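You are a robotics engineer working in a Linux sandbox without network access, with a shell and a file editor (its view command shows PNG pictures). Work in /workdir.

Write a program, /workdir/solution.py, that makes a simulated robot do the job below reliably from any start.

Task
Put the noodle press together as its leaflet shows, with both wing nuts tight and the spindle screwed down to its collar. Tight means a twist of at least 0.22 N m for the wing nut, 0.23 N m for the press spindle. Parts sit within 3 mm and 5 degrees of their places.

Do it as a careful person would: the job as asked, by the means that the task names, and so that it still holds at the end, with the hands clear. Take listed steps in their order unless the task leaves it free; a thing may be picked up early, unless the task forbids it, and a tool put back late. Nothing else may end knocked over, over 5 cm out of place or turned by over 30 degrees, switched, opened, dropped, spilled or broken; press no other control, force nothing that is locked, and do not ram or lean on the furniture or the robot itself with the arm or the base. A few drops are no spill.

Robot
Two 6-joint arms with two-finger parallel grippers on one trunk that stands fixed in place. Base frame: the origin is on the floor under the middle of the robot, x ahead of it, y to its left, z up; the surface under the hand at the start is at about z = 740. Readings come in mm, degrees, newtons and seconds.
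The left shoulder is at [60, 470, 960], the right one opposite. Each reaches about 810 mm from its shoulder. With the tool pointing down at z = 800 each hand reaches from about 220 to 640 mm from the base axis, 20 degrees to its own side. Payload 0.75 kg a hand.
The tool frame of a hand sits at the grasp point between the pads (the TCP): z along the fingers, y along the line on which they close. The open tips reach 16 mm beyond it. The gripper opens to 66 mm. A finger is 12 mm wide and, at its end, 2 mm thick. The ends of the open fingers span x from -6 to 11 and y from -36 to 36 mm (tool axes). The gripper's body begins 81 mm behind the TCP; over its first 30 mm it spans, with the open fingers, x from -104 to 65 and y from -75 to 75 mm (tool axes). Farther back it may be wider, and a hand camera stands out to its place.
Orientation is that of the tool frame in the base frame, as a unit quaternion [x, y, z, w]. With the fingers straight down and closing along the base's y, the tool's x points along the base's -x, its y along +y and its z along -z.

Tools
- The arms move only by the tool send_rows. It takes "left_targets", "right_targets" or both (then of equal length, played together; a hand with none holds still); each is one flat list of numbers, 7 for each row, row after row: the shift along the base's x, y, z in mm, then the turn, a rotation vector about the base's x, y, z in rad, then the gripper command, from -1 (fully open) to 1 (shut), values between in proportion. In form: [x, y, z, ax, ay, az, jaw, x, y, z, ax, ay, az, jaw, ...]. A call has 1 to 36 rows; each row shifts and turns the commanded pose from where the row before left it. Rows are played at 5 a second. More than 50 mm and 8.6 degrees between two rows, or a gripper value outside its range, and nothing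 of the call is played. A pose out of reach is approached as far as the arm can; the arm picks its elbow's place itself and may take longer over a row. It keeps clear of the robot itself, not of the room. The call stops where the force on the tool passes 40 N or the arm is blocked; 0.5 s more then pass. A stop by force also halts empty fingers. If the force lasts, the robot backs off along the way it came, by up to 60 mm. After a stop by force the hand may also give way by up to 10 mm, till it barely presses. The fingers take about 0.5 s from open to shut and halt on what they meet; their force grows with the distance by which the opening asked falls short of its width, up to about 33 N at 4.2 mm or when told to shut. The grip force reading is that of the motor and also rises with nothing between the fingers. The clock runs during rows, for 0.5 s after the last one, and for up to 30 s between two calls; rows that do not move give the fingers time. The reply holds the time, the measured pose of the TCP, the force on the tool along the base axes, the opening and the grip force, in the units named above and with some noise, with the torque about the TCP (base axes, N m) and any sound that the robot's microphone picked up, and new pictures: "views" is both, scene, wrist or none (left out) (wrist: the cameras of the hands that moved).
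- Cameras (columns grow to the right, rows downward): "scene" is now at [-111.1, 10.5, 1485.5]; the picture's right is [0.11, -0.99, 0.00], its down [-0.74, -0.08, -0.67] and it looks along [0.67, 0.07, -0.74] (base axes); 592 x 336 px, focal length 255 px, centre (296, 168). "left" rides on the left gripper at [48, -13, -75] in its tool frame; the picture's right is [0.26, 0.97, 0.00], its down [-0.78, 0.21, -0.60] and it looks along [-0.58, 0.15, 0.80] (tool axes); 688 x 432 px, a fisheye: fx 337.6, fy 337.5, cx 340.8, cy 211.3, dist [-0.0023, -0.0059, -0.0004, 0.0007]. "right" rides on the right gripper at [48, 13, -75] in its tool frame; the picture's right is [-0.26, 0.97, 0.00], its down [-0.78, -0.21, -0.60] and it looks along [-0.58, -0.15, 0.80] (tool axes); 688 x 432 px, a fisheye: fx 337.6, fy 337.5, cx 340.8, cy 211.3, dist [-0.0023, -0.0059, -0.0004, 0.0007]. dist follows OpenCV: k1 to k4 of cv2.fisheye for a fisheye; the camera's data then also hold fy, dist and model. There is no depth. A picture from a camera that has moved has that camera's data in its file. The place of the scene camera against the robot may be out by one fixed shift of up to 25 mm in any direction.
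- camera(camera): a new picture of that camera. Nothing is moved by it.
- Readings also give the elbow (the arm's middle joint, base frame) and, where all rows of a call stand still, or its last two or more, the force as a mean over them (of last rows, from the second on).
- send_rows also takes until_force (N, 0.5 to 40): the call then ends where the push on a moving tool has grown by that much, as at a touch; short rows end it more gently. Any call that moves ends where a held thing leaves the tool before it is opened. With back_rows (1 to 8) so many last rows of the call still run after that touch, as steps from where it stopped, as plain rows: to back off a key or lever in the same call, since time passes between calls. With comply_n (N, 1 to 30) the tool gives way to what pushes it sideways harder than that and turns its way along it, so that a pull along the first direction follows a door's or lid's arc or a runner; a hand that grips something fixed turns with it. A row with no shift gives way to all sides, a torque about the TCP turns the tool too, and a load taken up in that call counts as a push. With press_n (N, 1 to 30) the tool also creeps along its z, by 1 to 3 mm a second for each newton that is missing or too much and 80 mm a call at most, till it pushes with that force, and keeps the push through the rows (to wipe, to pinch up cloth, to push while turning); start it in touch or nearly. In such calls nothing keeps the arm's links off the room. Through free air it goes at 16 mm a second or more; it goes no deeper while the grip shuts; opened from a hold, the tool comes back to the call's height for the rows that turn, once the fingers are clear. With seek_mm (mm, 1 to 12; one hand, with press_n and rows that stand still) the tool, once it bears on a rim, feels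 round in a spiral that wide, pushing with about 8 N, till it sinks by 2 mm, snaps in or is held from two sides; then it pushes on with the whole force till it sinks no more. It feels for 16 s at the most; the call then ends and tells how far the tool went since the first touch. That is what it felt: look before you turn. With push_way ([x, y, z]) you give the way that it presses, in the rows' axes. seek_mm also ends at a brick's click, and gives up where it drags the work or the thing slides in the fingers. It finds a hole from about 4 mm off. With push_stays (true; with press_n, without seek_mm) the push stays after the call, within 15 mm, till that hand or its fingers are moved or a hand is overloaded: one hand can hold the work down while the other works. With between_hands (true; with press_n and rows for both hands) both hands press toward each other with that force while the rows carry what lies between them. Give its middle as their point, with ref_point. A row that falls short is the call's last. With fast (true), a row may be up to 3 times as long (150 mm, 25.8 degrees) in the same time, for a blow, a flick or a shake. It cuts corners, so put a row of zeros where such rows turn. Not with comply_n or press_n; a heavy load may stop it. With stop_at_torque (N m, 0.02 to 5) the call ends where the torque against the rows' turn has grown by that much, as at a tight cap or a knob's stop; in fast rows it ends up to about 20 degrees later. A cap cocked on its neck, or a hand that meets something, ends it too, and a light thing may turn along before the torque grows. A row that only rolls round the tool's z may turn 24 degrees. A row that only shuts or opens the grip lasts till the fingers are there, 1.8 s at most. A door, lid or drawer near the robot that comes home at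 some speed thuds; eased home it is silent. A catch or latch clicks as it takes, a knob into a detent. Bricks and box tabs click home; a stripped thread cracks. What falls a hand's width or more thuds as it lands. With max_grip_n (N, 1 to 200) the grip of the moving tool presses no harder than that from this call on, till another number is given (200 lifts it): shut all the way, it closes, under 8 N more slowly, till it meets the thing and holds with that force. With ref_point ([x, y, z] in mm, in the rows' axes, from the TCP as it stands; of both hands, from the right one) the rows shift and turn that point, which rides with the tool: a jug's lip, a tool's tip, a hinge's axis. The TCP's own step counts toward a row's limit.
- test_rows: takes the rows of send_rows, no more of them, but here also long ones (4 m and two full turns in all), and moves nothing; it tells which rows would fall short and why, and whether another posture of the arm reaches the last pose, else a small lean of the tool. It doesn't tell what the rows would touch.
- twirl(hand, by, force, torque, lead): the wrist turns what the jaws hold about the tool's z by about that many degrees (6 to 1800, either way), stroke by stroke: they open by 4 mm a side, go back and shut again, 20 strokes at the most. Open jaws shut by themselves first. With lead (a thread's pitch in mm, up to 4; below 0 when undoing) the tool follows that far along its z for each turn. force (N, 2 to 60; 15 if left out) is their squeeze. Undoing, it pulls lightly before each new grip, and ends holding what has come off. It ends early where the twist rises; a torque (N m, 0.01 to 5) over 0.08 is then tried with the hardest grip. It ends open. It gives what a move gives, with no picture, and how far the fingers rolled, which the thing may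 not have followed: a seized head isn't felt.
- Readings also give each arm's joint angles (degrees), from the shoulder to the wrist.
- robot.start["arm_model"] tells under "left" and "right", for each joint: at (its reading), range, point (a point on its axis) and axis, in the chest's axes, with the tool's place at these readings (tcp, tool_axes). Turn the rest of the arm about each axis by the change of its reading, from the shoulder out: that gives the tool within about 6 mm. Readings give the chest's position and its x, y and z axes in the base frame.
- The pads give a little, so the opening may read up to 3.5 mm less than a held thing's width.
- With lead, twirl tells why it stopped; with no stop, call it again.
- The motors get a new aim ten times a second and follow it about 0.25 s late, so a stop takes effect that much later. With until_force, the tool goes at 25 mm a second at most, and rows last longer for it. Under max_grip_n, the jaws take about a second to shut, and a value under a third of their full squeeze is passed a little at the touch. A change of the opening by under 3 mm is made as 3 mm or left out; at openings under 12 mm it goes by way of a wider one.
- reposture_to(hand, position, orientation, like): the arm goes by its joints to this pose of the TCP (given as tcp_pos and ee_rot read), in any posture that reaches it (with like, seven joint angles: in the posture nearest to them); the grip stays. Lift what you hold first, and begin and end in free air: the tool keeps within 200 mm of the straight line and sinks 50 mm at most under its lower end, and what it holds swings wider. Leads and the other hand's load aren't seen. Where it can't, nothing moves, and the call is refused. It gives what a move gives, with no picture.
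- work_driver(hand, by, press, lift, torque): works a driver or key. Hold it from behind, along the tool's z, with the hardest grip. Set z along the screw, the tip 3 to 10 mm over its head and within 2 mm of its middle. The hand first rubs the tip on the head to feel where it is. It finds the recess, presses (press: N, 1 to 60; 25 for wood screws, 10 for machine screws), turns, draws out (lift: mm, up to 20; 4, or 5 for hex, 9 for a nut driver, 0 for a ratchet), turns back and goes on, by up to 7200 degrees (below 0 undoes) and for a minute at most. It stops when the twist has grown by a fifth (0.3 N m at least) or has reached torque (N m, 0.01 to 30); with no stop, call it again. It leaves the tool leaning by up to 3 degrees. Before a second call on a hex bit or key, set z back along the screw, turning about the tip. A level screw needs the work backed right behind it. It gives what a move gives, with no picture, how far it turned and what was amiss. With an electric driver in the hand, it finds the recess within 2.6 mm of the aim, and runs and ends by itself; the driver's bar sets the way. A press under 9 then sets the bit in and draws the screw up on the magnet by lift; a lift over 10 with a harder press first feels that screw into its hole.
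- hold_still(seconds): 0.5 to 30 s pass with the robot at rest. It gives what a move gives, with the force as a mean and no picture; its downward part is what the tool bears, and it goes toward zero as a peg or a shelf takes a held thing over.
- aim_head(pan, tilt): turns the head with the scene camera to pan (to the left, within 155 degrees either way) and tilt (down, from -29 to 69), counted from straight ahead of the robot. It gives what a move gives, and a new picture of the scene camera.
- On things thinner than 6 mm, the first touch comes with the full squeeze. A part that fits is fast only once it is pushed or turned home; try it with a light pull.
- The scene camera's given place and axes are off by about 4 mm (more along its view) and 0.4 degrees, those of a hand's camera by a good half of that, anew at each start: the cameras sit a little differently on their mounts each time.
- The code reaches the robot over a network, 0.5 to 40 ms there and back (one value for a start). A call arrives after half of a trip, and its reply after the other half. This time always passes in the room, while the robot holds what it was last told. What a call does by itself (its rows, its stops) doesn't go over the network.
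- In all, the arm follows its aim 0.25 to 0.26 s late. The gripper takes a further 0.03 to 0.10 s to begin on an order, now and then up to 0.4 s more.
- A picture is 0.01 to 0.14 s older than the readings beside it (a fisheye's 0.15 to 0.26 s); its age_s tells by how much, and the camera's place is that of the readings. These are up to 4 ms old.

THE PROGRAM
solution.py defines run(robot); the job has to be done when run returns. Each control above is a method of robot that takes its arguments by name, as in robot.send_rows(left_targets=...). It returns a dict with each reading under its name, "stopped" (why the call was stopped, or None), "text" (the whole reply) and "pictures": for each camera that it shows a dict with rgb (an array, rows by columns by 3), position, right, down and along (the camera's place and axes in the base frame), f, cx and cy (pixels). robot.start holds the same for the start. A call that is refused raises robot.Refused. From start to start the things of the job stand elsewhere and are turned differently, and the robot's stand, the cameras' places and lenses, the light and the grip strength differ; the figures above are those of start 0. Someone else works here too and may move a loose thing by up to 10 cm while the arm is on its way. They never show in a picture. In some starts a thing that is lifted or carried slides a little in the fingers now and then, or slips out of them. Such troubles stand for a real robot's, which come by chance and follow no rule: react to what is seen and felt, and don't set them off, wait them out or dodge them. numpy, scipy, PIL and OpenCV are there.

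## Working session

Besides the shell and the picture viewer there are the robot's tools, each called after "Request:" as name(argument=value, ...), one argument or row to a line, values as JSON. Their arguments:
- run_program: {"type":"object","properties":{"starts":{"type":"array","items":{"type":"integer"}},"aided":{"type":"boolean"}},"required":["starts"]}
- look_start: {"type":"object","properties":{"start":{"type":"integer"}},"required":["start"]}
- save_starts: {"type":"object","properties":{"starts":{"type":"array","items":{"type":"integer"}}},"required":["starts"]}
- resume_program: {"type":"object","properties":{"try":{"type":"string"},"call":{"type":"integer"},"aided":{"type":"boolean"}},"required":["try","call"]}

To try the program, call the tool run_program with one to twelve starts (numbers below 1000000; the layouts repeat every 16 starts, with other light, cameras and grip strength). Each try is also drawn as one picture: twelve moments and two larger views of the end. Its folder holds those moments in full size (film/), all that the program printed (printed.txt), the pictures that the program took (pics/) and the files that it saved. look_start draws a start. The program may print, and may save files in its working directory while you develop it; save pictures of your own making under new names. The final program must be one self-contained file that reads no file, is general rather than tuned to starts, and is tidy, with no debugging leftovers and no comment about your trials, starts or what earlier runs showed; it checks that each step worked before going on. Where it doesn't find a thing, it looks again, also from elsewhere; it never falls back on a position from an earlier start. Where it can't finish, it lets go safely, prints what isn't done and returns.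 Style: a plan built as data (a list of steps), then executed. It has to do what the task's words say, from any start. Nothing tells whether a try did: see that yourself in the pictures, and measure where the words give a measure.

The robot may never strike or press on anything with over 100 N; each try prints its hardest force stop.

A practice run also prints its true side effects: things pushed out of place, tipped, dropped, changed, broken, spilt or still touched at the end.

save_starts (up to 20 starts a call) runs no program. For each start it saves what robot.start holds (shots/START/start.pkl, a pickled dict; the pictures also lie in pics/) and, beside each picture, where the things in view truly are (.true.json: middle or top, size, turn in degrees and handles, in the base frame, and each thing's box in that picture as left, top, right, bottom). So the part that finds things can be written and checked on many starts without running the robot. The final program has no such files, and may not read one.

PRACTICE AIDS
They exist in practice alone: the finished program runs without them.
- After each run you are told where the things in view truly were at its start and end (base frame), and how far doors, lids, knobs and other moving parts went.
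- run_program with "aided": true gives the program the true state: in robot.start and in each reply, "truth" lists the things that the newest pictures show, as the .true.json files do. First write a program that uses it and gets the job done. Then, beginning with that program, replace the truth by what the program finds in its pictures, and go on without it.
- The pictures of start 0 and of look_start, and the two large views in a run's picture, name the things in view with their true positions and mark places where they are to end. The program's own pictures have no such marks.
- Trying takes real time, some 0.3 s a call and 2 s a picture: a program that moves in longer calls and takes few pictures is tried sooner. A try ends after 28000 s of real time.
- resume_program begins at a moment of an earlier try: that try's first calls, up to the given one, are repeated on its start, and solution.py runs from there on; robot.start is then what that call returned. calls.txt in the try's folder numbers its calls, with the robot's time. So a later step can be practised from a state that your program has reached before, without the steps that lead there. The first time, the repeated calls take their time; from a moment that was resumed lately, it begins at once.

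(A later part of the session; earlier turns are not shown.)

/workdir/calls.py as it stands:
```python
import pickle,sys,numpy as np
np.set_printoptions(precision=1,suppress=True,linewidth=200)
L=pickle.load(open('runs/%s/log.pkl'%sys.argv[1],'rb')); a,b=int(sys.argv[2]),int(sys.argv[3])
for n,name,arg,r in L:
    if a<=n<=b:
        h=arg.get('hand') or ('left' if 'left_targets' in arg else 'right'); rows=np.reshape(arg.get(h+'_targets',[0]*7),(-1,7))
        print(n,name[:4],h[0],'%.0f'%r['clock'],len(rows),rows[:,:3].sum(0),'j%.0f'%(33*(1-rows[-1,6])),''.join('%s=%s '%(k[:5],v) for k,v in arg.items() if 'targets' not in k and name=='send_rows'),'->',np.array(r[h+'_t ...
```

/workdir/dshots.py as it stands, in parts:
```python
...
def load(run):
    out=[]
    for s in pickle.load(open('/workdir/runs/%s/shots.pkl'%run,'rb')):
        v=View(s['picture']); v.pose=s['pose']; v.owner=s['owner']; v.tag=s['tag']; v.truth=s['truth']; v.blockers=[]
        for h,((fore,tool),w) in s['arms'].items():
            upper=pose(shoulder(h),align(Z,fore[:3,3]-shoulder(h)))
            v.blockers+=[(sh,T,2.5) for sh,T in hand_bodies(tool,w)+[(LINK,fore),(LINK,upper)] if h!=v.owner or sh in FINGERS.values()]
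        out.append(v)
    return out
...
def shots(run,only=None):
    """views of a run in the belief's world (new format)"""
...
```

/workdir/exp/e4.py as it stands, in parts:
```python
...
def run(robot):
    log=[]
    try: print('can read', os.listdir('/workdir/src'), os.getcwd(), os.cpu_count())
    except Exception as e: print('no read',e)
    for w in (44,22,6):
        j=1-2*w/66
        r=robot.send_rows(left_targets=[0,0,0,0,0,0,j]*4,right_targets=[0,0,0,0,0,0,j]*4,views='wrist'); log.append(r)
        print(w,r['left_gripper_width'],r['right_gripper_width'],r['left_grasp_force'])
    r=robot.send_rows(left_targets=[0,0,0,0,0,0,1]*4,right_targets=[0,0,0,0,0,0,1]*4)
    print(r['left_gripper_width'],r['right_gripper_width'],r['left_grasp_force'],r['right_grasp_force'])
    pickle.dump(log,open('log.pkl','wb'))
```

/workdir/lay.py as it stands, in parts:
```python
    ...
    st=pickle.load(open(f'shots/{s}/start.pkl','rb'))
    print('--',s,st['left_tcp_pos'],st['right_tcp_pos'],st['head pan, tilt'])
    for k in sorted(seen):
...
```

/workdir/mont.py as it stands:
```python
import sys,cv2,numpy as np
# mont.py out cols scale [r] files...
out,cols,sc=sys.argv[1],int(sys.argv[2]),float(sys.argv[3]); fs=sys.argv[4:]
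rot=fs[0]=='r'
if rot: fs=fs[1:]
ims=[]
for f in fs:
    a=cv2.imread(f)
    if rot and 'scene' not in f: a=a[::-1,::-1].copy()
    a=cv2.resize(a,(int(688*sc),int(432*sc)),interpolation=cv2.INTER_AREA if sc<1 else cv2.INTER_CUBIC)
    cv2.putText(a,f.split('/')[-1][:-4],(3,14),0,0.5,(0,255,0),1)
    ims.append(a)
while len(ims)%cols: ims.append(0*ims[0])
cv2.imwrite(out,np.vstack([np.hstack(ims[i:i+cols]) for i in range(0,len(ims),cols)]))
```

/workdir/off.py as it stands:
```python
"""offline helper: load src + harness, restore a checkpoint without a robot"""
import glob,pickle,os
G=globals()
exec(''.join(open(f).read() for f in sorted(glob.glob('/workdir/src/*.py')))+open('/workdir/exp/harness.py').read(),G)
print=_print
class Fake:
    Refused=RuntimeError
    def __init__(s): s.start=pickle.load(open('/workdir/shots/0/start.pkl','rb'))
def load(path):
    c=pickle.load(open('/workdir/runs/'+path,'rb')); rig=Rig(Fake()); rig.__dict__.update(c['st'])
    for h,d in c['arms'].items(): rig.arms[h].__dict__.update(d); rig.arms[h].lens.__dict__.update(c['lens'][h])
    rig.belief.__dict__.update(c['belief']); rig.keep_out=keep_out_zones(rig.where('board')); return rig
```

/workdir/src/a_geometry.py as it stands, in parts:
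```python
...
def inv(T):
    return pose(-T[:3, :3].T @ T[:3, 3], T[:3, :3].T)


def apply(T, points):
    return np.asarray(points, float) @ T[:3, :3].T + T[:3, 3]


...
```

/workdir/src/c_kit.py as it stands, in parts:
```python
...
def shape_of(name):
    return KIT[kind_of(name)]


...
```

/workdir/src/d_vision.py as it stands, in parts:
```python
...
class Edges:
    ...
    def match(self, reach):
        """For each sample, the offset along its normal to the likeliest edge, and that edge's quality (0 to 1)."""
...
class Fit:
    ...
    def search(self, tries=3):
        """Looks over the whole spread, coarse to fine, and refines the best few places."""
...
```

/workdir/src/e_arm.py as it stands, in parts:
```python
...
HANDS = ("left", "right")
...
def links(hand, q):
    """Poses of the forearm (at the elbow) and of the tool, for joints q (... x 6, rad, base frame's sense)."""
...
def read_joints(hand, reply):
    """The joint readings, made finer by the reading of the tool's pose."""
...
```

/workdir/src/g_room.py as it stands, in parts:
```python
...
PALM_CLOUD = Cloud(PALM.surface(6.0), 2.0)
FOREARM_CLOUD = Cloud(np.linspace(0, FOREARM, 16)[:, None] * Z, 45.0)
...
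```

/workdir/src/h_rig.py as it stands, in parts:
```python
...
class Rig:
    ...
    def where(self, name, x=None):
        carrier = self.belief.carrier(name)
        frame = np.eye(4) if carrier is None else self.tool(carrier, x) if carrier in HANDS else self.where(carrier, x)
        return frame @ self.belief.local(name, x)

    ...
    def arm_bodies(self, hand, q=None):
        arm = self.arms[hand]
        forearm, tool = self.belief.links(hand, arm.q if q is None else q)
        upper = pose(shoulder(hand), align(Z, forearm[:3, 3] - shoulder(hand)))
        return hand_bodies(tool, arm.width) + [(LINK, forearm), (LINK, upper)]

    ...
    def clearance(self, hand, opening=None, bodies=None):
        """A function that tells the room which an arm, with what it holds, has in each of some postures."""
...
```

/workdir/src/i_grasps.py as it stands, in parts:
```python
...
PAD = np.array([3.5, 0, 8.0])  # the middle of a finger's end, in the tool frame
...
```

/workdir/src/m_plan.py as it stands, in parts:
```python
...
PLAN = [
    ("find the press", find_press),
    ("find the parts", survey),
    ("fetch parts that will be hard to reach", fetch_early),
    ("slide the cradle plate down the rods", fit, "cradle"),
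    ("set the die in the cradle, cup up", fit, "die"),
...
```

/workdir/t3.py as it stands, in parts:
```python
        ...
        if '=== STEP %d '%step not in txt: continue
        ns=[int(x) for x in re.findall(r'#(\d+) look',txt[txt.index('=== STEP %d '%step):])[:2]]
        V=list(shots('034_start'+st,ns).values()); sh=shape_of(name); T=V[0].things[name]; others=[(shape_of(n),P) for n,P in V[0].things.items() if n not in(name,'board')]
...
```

```bash
cd /workdir && python3 calls.py 038_start21 260 266 | cut -c1-130; python3 calls.py 038_start21 271 283 | cut -c1-130; grep -v "settle\|STOPPED" runs/038_start21/log.txt | sed -n '/#269/,/STEP 10/p' | cut -c1-190 | head -8; ls runs/038_start21/ov2[5-9]* runs/038_start21/film | tr '\n' ' '
```

```text
260 send r 830 26 [  48.5  588.  -222.1] j50  -> [363.4 157.1 827.1] F [-6 -8  2] w 50.1 
261 send r 831 1 [0.  0.1 0. ] j50 views=wrist  -> [363.3 157.2 827.2] F [ -7 -10   2] w 50.1 
262 send r 833 5 [  8.   -8.5 -34.1] j50  -> [368.5 153.5 799.3] F [-1  0  2] w 50.1 
263 send r 834 1 [0. 0. 0.] j50 views=wrist  -> [368.5 153.5 799.3] F [0 1 2] w 50.1 
264 send r 837 10 [0.3 5.1 1.4] j50  -> [368.  156.6 795.6] F [-5 -7  3] w 50.1 
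265 send r 840 10 [-1.3 -1.3 -1.2] j50  -> [366.6 155.  793.5] F [-6 -9  3] w 50.1 
266 send r 842 6 [  0.5   0.4 -14.2] j50  -> [366.4 154.5 779.7] F [-5 -7  3] w 50.1 
271 send l 855 32 [-197.8  306.5  125.7] j66  -> [ 314.2  426.2 1062.6] F [ 4 -2  3] w 66.0 
272 send r 857 25 [-70.3 -25.5  56.9] j0  -> [353.  124.2 782.3] F [-6 -9  1] w 32.0 stopped in row 4 (right hand): the force on t
273 send r 859 7 [ 2.4  7.3 90.4] j0  -> [349.9 119.2 783.6] F [-2 -4 -2] w 31.9 stopped in row 7 (right hand): the force on the t
274 send r 861 25 [-60.2  -9.2  55.2] j0  -> [350.  120.  782.2] F [-5 -9  0] w 32.0 stopped in row 5 (right hand): the force on t
275 send r 863 7 [ 2.4  7.4 89.9] j0  -> [345.9 113.7 782.4] F [-1  0  0] w 31.9 stopped in row 7 (right hand): the force on the t
276 send r 865 27 [-49.9  -6.5  56.2] j0  -> [340.9 118.4 782.6] F [-2 -5 -1] w 31.9 stopped in row 5 (right hand): the force on t
277 send r 866 7 [ 2.3  7.4 89.4] j0  -> [337.2 112.  782.9] F [ 1  1 -1] w 31.9 stopped in row 6 (right hand): the force on the t
278 send r 869 25 [-47.4  -2.1  56.5] j0  -> [341.2 112.5 783.6] F [-2 -4 -3] w 31.9 stopped in row 6 (right hand): the force on t
279 send r 870 7 [ 2.4  7.4 88.9] j0  -> [338.4 106.8 782.3] F [2 1 3] w 31.9 stopped in row 5 (right hand): the force on the to
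280 send r 876 25 [-48.7   3.3  57.4] j0  -> [292.6 110.2 840.2] F [ 1  0 -2] w 31.9 
281 send r 879 9 [ 10.8  -1.  -45.8] j0  -> [296.5 107.  791.7] F [-5 -8 -1] w 31.9 
282 send r 881 8 [  0.6   0.1 -13.3] j0  -> [296.4 107.  778.9] F [-3 -6  0] w 31.9 
283 send r 882 3 [-1.2  0.8  8.2] j44 max_g=200  -> [296.6 107.8 780.3] F [-1 -1 -3] w 43.9 
 [9 #269 the right arm was stopped on its way]
Setback at 'lay the cross bar on the sleeves': the right arm was stopped on its way.
Setback at 'lay the cross bar on the sleeves': the right arm was stopped on its way.
Setback at 'lay the cross bar on the sleeves': the right arm was stopped on its way.
Setback at 'lay the cross bar on the sleeves': the right arm was stopped on its way.
Setback at 'lay the cross bar on the sleeves': the right arm was stopped on its way.
 #288 look right | base 0.80/133 z0.6 | board 0.84/58 z0.9
 #291 look left | base 0.77/143 z0.8 | board 0.78/57 z0.6
runs/038_start21/ov253.jpg runs/038_start21/ov256.jpg runs/038_start21/ov259.jpg runs/038_start21/ov261.jpg runs/038_start21/ov263.jpg runs/038_start21/ov288.jpg runs/038_start21/ov291.jpg runs/038_start21/ov294.jpg runs/038_start21/ov297.jpg runs/038_start21/ov299.jpg  runs/038_start21/film: 00_0s.png 01_57s.png 02_143s.png 03_229s.png 04_375s.png 05_588s.png 06_818s.png 07_1076s.png 08_1335s.png 09_1645s.png 10_2030s.png 11_2452s.png 
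```

```bash
cd /workdir && cat > /tmp/t.py <<'E'
from off import *
rig=load('038_start21/cp_09.pkl'); L=pickle.load(open('runs/038_start21/log.pkl','rb'))
for n,name,a,r in L:
    if n in (260,262,266,267,268,269,270,273,277,279,280):
        for h in HANDS: rig.arms[h].q=read_joints(h,r)
        q=rig.arms['right'].q; F,T=rig.belief.links('right',q[None])
        out=''
        for nm,b in [(k,[(shape_of(k),rig.where(k))]) for k in rig.belief.anchors if k!='bar']+[('keep',rig.keep_out),('left',rig.arm_bodies('left'))]:
            c=PALM_CLOUD.clearance(T,b)[0],FOREARM_CLOUD.clearance(F,b)[0]
            if min(c)<15: out+=' %s %.0f %.0f'%(nm,*c)
        print(n,np.degrees(q).round(1),r['right_wrist_torque'],T[0,:3,0].round(2),out)
E
python3 /tmp/t.py; python3 mont.py pics/m.png 2 0.8 runs/038_start21/ov259.jpg runs/038_start21/ov263.jpg
```

```text
260 [ 59.4  58.9  48.3  28.8  37.5 -40. ] [-0.09, 0.04, 0.0] [-0.07 -0.76 -0.64] 
262 [ 59.   61.   49.6  30.8  34.  -42.5] [-0.11, 0.06, 0.01] [-0.07 -0.76 -0.64] 
266 [ 59.2  63.2  49.1  32.1  32.5 -44.1] [-0.09, 0.06, 0.01] [-0.07 -0.76 -0.65] 
267 [ 59.2  63.2  49.1  32.   32.4 -44. ] [-0.03, -0.23, 0.04] [-0.07 -0.76 -0.65] 
268 [ 59.2  62.   50.4  29.8  34.6 -41.2] [0.12, -0.1, -0.02] [-0.09 -0.79 -0.61] 
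269 [ 58.3  61.1  51.9  31.7  36.2 -39.7] [-0.05, 0.1, -0.03] [-0.15 -0.79 -0.6 ] 
270 [ 58.4  60.8  51.7  30.1  37.9 -38. ] [-0.25, 0.02, -0.02] [-0.16 -0.8  -0.57] 
273 [ 58.4  58.2  54.7  27.5  41.8 -29.3] [0.16, -0.03, -0.05] [-0.27 -0.83 -0.49] 
277 [ 58.8  56.6  57.8  28.6  42.6 -30.8] [-0.26, 0.07, -0.03] [-0.26 -0.84 -0.47] 
279 [ 58.5  55.   61.4  30.   39.6 -35.9] [-0.24, -0.03, -0.05] [-0.21 -0.84 -0.49] 
280 [ 59.8  44.9  73.9  49.1  37.2 -75.9] [-0.05, -0.01, 0.1] [ 0.21 -0.72 -0.66] 
```

View /workdir/pics/m.png

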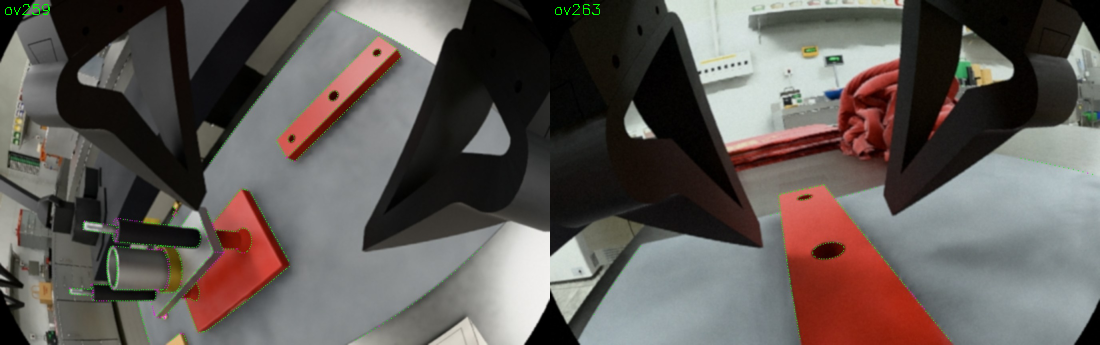

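```bash
cd /workdir && grep -v "settle\|STOPPED" runs/038_start21/log.txt | sed -n '/#291/,/STEP 10/p' | cut -c1-190 | head -9; cat > /tmp/t.py <<'E'
from off import *
rig=load('038_start21/cp_09.pkl'); L=pickle.load(open('runs/038_start21/log.pkl','rb'))
print(rig.where('board')[:3,3])
for n,name,a,r in L:
    if n in (266,268,270,273,275,277,279,280,282):
        print(n,r['right_elbow'],r['left_tcp_pos'],r['right_grasp_force'],rig.belief.links('right',read_joints('right',r))[1][:3,3])
    if n==273: print(r['text'][:1500].replace('\n',' | ')[:900])
E
python3 /tmp/t.py
```

```text
 #291 look left | base 0.77/143 z0.8 | board 0.78/57 z0.6
 #294 look left | base 0.73/145 z1.0 | board 0.78/57 z0.8
    lay bar at[289 111 760] t0 err[0.1 0.2 0.1] y-75 t0 dz1.5 
    examine bar True 
    plan_carry PLAN bar r 0.5 fall0 pt[ 0  0 12] w32 take 15/-76 put 15/-90 
 #297 look right | base 0.76/34 z0.6 | board 0.60/14 z0.5 NO | bar 0.76/258 z0.8 at[289 111 760] t0 err[-0.4  0.4 -0. ] y-75 t0
 #299 look right | base 0.62/20 z0.9 NO | board 0.55/7 z0.1 NO | bar 0.71/271 z0.7 at[289 111 760] t0 err[-0.3  0.3 -0.1] y-75 t0
    take width 31.9 grip off [-0.4  0.   1.9] [0. 0. 0.] 
 #305 look right | base 0.74/34 z0.3 | bar 0.71/261 z0.5 at[ 407 -113  991] t1 err[ 0.8 -0.9 -1.5] y-90 t1
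[ 402.08 -117.09  752.  ]
266 [211.0, -217.1, 1041.8] [508.7, 122.1, 927.1] 0.0 [358.09 149.51 773.27]
268 [210.2, -218.9, 1048.0] [508.7, 122.1, 927.1] 20.7 [354.66 141.56 773.91]
270 [212.0, -222.0, 1054.0] [508.8, 122.0, 927.1] 20.8 [352.65 129.78 774.84]
273 [210.1, -226.1, 1067.0] [314.2, 426.4, 1062.6] 21.1 [343.07 112.69 777.61]
clock: 859.0 | left_tcp_pos: [314.2, 426.4, 1062.6] | left_ee_rot: [0.091, 0.992, -0.006, 0.087] | left_contact_force: [-1.4, -1.1, -1.3] | left_wrist_torque: [-0.06, -0.04, 0.05] | left_gripper_width: 66.0 | left_grasp_force: 0.0 | left_joint angles: [9.8, -25.8, 0.0, 115.2, 0.0, 80.6, -0.7] | left_elbow: [-16.0, 483.0, 1256.0] | right_tcp_pos: [349.9, 119.2, 783.6] | right_ee_rot: [-0.557, 0.779, 0.241, 0.157] | right_contact_force: [-2.0, -3.5, -2.0] | right_wrist_torque: [0.16, -0.03, -0.05] | right_gripper_width: 31.9 | right_grasp_force: 21.1 | right_joint angles: [58.4, 58.2, 0.0, 54.7, 27.5, 41.8, -29.3] | right_elbow: [210.1, -226.1, 1067.0] | right joints allow a turn about the tool's z of: [200.0, -140.0] | chest position: [-0.0, 0.0, 960.0] | chest axes: [[1.0, 0.0, 0.0], [0.0, 1.0, 0.0], [0.0, 0.0, 1.0]] | head pan, tilt: [0.0, 48.0] | stops so far: 4, the hardest at 40 N | 
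275 [208.9, -226.9, 1071.1] [314.2, 426.4, 1062.6] 20.8 [339.12 106.98 776.52]
277 [207.0, -228.0, 1076.0] [314.2, 426.4, 1062.6] 20.6 [330.4  105.35 776.99]
279 [205.9, -231.0, 1082.9] [314.2, 426.4, 1062.6] 21.2 [331.19 100.4  776.48]
280 [187.9, -251.1, 1130.1] [314.2, 426.4, 1062.6] 20.9 [283.21 104.62 834.38]
282 [199.0, -235.1, 1099.0] [314.2, 426.4, 1062.6] 21.4 [286.06 101.82 773.74]
```

View /workdir/runs/038_start21/film/06_818s.png

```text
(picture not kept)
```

```bash
cd /workdir && cat > wr.py <<'E'
import sys,re
for s in sys.argv[1:]:
    out=''
    prev=None
    for l in open('runs/%s/log.txt'%s):
        l=l.strip()
        if l.startswith('=== STEP 1') and l[10] in '012': out+='\n  '+l[9:11]+':'
        m=re.search(r'roll (-?[\d.]+) tq (-?[\d.]+)',l)
        if l.startswith('approach'): out+=' A'+l.split()[1][0]+l.split()[3]
        elif l.startswith('engage'): out+=' |' if 'True' in l else ' X'; prev=None
        elif l.startswith('roll') and m: out+=('%.0f'%(100*float(m.group(2))))+('! ' if 'False' in l else ',' if prev else ''); prev=1
        elif 'left the tool' in l: out+=' L'
        elif l.startswith('seen_in_seat nut') or l.startswith('seen_in_seat spin'):
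            m=re.search(r'\[\s*(\S+)\s+(\S+)\s+(\S+)\s*\]',l); out+=' S'+(m.group(3) if m else 'None')
        elif l.startswith('enter') and '10:' in out: out+=' e'+l.split()[1][0]
    print(s,out)
E
python3 wr.py 038_start17 038_start21 038_start27 038_start30
```

```text
038_start17 
  10: eT S-1.3 Al0 |12 |14 |14 |9 |14 |13 |15 |16 |14 |13 |13 |13 |-8! 14,30,35,33,35,41,40,42,46,52, S-8.9
  11: eT S-1.5 Al4 |15 |15 |9 |11 |11 |13 |12 |13 |13 |10 |16 |14 |-6! 24,21,34,47,49,54, S-9.
  12: eT S2.3 Al2 |10 |13 |14 |13 |12 |16 |15 |11 |15 |14 |11 |1! 24,46,48,47,51,51,55, L S-6.8
038_start21 
  10: eT S-1.4 Ar6 |11 |8 |6 |11 |17 |12 |11 |9 |7 |14 |11 |24 L X S-8.8 Ar6 |-5! 12,23,20,29,36,35,39,48,43,49, S-8.4
  11: eT S-1.4 Ar0 |12 |9 |14 |9 |13 |10 |11 |8 |11 |13 |7 |8 |-9! 13,36,41,43,46,48,26,58, S-8.6
  12: eT S2.8 eT S4.4 Ar2 |10 |14 |15 |12 |15 |12 |12 |9 |4 |13 |14 |11 |-3! 38,46,49,51, L S-6.2
038_start27 
  10: eT S-1.3 Al0 |8 |13 |11 |11 |17 |13 |16 |14 |15 |14 |14 |13 |-7! 9,37,37,38,43,43,45,48,48,53, S-8.9
  11: eT S-1.5 Al16 |13 |18 |7 |15 X S-2.6 Al16 |12 |12 |13 |8 |11 |11 |11 |14 |-10! 25,31,27,29,27,28,26,20, S-8.8 Al16 |-4! 23,26,38,38,42,51, S-8.
  12: eT S2.3 Al10 |15 |17 |15 |10 |14 |12 |16 |13 X S-3.5 Al10 |16 |14 |13 |13 |18! 8,12,12,17,10,9,16,79, S-7.5
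038_start30  L
  10: eF eT S-1. Al16 |11 |11 |17 |16 |16 |-8! 21,12,14,10,9,7,7,11, S-4.5 Al16 |17 |14 |7 |10 |15 |-5! 29,7,10,5,8,9,3,6, S-8.4 Al16 |-2! 34,51,60, S-8.7
  11: eT S-0.6 Ar14 |11 |9 |12 |11 |16 |13 |5 |11 |11 |10 |15 |9 |-7! 23,36,30,31,32,34,38,36,38,35,35,32,32,33,37,40,36,41,32,18, S-8.8 Ar14 |-8! 14,14,15,27,36,53, S-8.8
  12: eT S2.4 Ar24 |12 |12 |7 |10 X S0.8 Ar24 |-4! 19,14,18,19,13,13,11,15, S-0.4 Ar24 |15 |11 |14 |10 |13 |12 |13 |13 |9! 22,38,42,48,43,46,53, L S-6.7
```

```bash
cd /workdir && for d in runs/03[4-8]_*; do [ -f $d/log.txt ] && python3 - $d <<'E'
import sys,re
k=0; out=[]; last=''
for l in open(sys.argv[1]+'/log.txt'):
    if 'plan_carry PLAN' in l: last=l.split()[2]
    if l.strip().startswith('take width'): k+=1
    if 'slipped out' in l and not l.startswith('Setback'): out.append('lift%d:%s'%(k,re.search(r'the (\w+)',l).group(1)))
    if 'has slid' in l and not l.startswith('Setback'): out.append('lift%d:slid'%k)
print(sys.argv[1][5:],k,out,end='; ')
E
done
```

```text
034_start10 16 ['lift9:bar', 'lift12:nut', 'lift14:nut']; 034_start11 4 []; 034_start13 13 []; 034_start14 6 []; 035_start13 0 []; 036_start13 0 []; 037_start1 4 []; 037_start11 3 []; 037_start13 9 []; 037_start14 4 []; 037_start15 6 []; 037_start2 7 []; 037_start3 7 []; 037_start5 1 []; 038_start16 0 []; 038_start17 11 []; 038_start18 7 []; 038_start19 0 []; 038_start21 13 []; 038_start22 8 []; 038_start24 0 []; 038_start27 11 []; 038_start28 0 []; 038_start29 2 ['lift1:cradle', 'lift2:cradle']; 038_start30 11 ['lift1:cradle']; 038_start31 0 []; 
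```

```bash
cd /workdir && grep -c "left the tool" runs/037*/log.txt runs/034*/log.txt | tr '\n' ' '; python3 - <<'E'
import pickle,numpy as np,glob
for d in sorted(glob.glob('runs/038_*/log.pkl')):
    L=pickle.load(open(d,'rb')); out=[]
    for n,name,a,r in L:
        if a.get('max_grip_n')==200:
            h='left' if 'left_targets' in a else 'right'
            if a[h+'_targets'][-1]==1: out.append('%.0f:%.0f'%(r[h+'_gripper_width'],r[h+'_grasp_force']))
    print(d[5:16],out)
E
python3 calls.py 038_start29 35 38; python3 calls.py 038_start29 59 62; python3 calls.py 038_start30 78 84; grep -v "look\|settle" runs/038_start30/log.txt | sed -n '/STEP 3/,/STEP 4/p' | cut -c1-130 | head -14
```

```text
runs/037_start1/log.txt:1 runs/037_start11/log.txt:0 runs/037_start13/log.txt:1 runs/037_start14/log.txt:0 runs/037_start15/log.txt:3 runs/037_start2/log.txt:2 runs/037_start3/log.txt:2 runs/037_start5/log.txt:0 runs/034_start10/log.txt:4 runs/034_start11/log.txt:0 runs/034_start13/log.txt:1 runs/034_start14/log.txt:0 038_start17 ['6:33', '57:33', '48:33', '40:33', '20:33', '20:33', '32:33', '15:33']
038_start18 ['6:32', '57:32', '48:32', '40:32', '20:32', '21:32', '32:32']
038_start21 ['6:21', '57:21', '48:21', '40:21', '21:21', '21:21', '32:21', '32:21', '15:21', '15:21']
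038_start22 ['6:27', '4:27', '57:27', '57:28', '48:26', '40:27', '21:27', '21:27', '32:27']
038_start27 ['6:23', '57:23', '49:23', '40:23', '20:23', '21:24', '32:23', '15:23']
038_start29 ['6:33', '6:33']
038_start30 ['6:29', '56:29', '48:29', '40:29', '20:29', '21:29', '32:29', '15:29']
35 send l 139 6 [  3.9  -6.9 -10.2] j26  -> [421.3 336.7 772.5] F [-3  1  2] w 25.9 
36 send l 141 3 [1.4 1.9 3.1] j0 max_g=200  -> [420.8 336.8 772.8] F [-4  3  1] w 6.1 
37 send l 142 6 [ 2.2 -4.  37.1] j0  -> [420.4 336.5 800.5] F [ 0  0 -8] w 6.1 
38 send l 145 33 [ 77.8 -68.3 239.9] j0  -> [449.5 343.4 853. ] F [-1  0  0] w 0.0 stopped in row 5 (left hand): the held thing left 
59 send l 206 3 [6.4 0.4 4.9] j0 max_g=200  -> [396.1 348.4 772.8] F [0 1 0] w 6.1 
60 send l 208 7 [ 3.8 -1.3 41.1] j0  -> [396.7 348.7 805.9] F [ 0  0 -8] w 6.1 
61 send l 216 33 [ 66.   -2.4 212.3] j0  -> [ 471.7  348.5 1023.6] F [-8  4 -5] w 6.1 
62 send l 224 32 [   6.  -253.5  -15.4] j0  -> [ 479.1   95.  1006.8] F [-9  6 -3] w 0.0 stopped in row 32 (left hand): the held thing left
78 send r 278 1 [0. 0. 0.] j66 views=wrist  -> [540.1 -63.8 970.1] F [-6 -4  0] w 66.0 
79 send l 280 6 [ 2.5 -1.1 -8.9] j0  -> [475.7 -12.1 972.2] F [-13  15  -6] w 6.1 
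80 send l 286 26 [ -5.8   0.6 -12.9] j0  -> [473.9 -12.7 966.9] F [0 0 2] w 6.1 
81 send l 287 5 [-1.5 -3.8 16.9] j0  -> [474.3 -11.7 967.2] F [ 4 -4 -1] w 6.1 
82 send r 288 1 [0. 0. 0.] j66 views=wrist  -> [540.2 -63.9 970. ] F [-6 -3  0] w 66.0 
83 send l 291 8 [ 2.1 -0.2 -8.4] j0  -> [475.3 -12.5 969.3] F [-3  5 -3] w 6.0 
84 send l 293 27 [-1.9  3.9  9.4] j0  -> [482.6   1.9 968. ] F [-5  6 -2] w 0.0 stopped in row 7 (left hand): the held thing left 
=== STEP 3 slide the cradle plate down the rods
    lay cradle at[384 322 759] t0 err[-0.5  0.3  0.2] y-85 t0 dz3.7 
    examine cradle True 
    plan_carry PLAN cradle l 2.7 fall90 pt[28  0 12] w7 take 35/-85 put 35/90 
    take width 6.1 grip off [-0.5  0.   0.9] [ 0. -0.  0.] 
    line_up [  0.7   0.4 140.4] [-0.  -0.2 -0.2] doubt 0.62 
    enter True feel=False off [ -0.7  -0.9 128.5] [0.3 0.4 0.2] 
      glide to 197 [  0.8   0.7 200.5] [   0.4   -0.5 -179.8] F[ 1. -1. -0.]
      glide to 201 [ -0.6   0.3 199.9] [   0.1    0.  -179.8] F[ 12. -11.  -2.]
      stir (3, 2) [  0.5   1.7 193.2] [ -1.   -1.4 179.9] F[ 3. -3.  0.]
      glide to 187 [  0.8  -0.  189.3] [   0.5   -0.2 -180. ] F[ 1. -1.  0.]
      glide to 183 [  1.1   0.2 186.7] [ -0.4   0.5 179.9] F[ 3. -1.  6.]
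      glide to 186 [  0.3  -0.8 189.9] [   0.8   -0.8 -179.7] F[-10.  10.  -4.]
      stir (3, 3) [ -0.1   1.  192.7] [   2.1   -0.  -179.4] F[ 5. -4. -3.]
```

```bash
cd /workdir && cat > slide.py <<'E'
from off import *
import sys,re
for s in sys.argv[1:]:
    S={x['n']:x for x in pickle.load(open('runs/%s/shots.pkl'%s,'rb'))}; out=[]; cur=None
    for l in open('runs/%s/log.txt'%s):
        m=re.search(r'PLAN (.*?) ([lr]) \S+ .*pt\[(.*?)\]',l)
        if m: name,hand,pt=m.group(1),{'l':'left','r':'right'}[m.group(2)],np.array(m.group(3).split(),float); cur=None
        if l.strip().startswith('take width'): cur=1
        m=re.match(r' #(\d+) look',l)
        if m and cur and int(m.group(1)) in S:
            x=S[int(m.group(1))]; cur=None
            if name in x['things'] and name in l: out.append('%s%s'%(name[:3],(apply(inv(x['things'][name])@x['arms'][hand][0][1],PAD)-pt).round().astype(int).tolist()))
    print(s,' '.join(out).replace(', ',','))
E
python3 slide.py 034_start10 034_start14 034_start13 038_start17 038_start18 038_start21 038_start22 038_start27 038_start30
```

```text
034_start10 die[0,1,0] cra[0,0,4] die[0,1,2] bar[0,-1,3] pis[0,0,-3] pis[0,-3,0] sle[0,1,1] sle[-1,0,5] bar[0,0,1] nut[-1,5,-2] nut[-1,-5,0] nut[0,-5,-1] nut[0,0,-5] spi[0,1,1]
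034_start14 cra[0,-1,1] die[0,1,1] bar[0,2,4] pis[0,0,-2] pis[0,-1,3] sle[0,0,4]
034_start13 cra[0,1,0] die[0,-1,3] bar[0,0,-1] pis[0,-1,1] sle[0,2,1] sle[0,0,3] sle[0,1,2] bar[0,1,2] nut[0,2,1] nut[0,1,-5] nut[-4,0,0] nut[0,2,-2] spi[0,3,3]
038_start17 cra[0,0,1] die[0,0,2] bar[0,-1,1] pis[0,-1,1] sle[0,1,6] sle[0,2,2] bar[0,0,2] nut[0,2,2] nut[1,-4,0] nut[0,2,2] spi[0,1,1]
038_start18 cra[0,0,3] die[0,1,2] bar[0,0,4] pis[0,1,4] sle[0,0,0] sle[0,1,1] bar[0,0,1]
038_start21 cra[0,1,0] die[0,2,2] bar[0,0,1] pis[0,-4,4] sle[0,1,3] sle[0,-1,1] bar[0,0,2] nut[-2,-6,0] nut[1,1,-2] nut[0,2,1] spi[0,-1,2] spi[0,1,3]
038_start22 cra[0,0,1] die[0,0,2] die[0,1,0] bar[0,-1,2] pis[0,1,2] sle[0,0,1] sle[0,-1,1] bar[0,0,1]
038_start27 cra[0,0,0] die[0,0,2] bar[0,1,0] pis[0,-1,0] sle[0,0,5] sle[0,-1,1] bar[0,1,2] nut[0,-3,3] nut[-2,-4,0] nut[0,1,-2] spi[0,-1,1]
038_start30 cra[0,0,3] die[0,1,1] bar[0,1,2] pis[0,-1,0] sle[0,0,1] sle[0,0,1] bar[0,1,2] nut[0,1,0] nut[0,-1,0] nut[0,-2,-3] spi[0,1,1]
```

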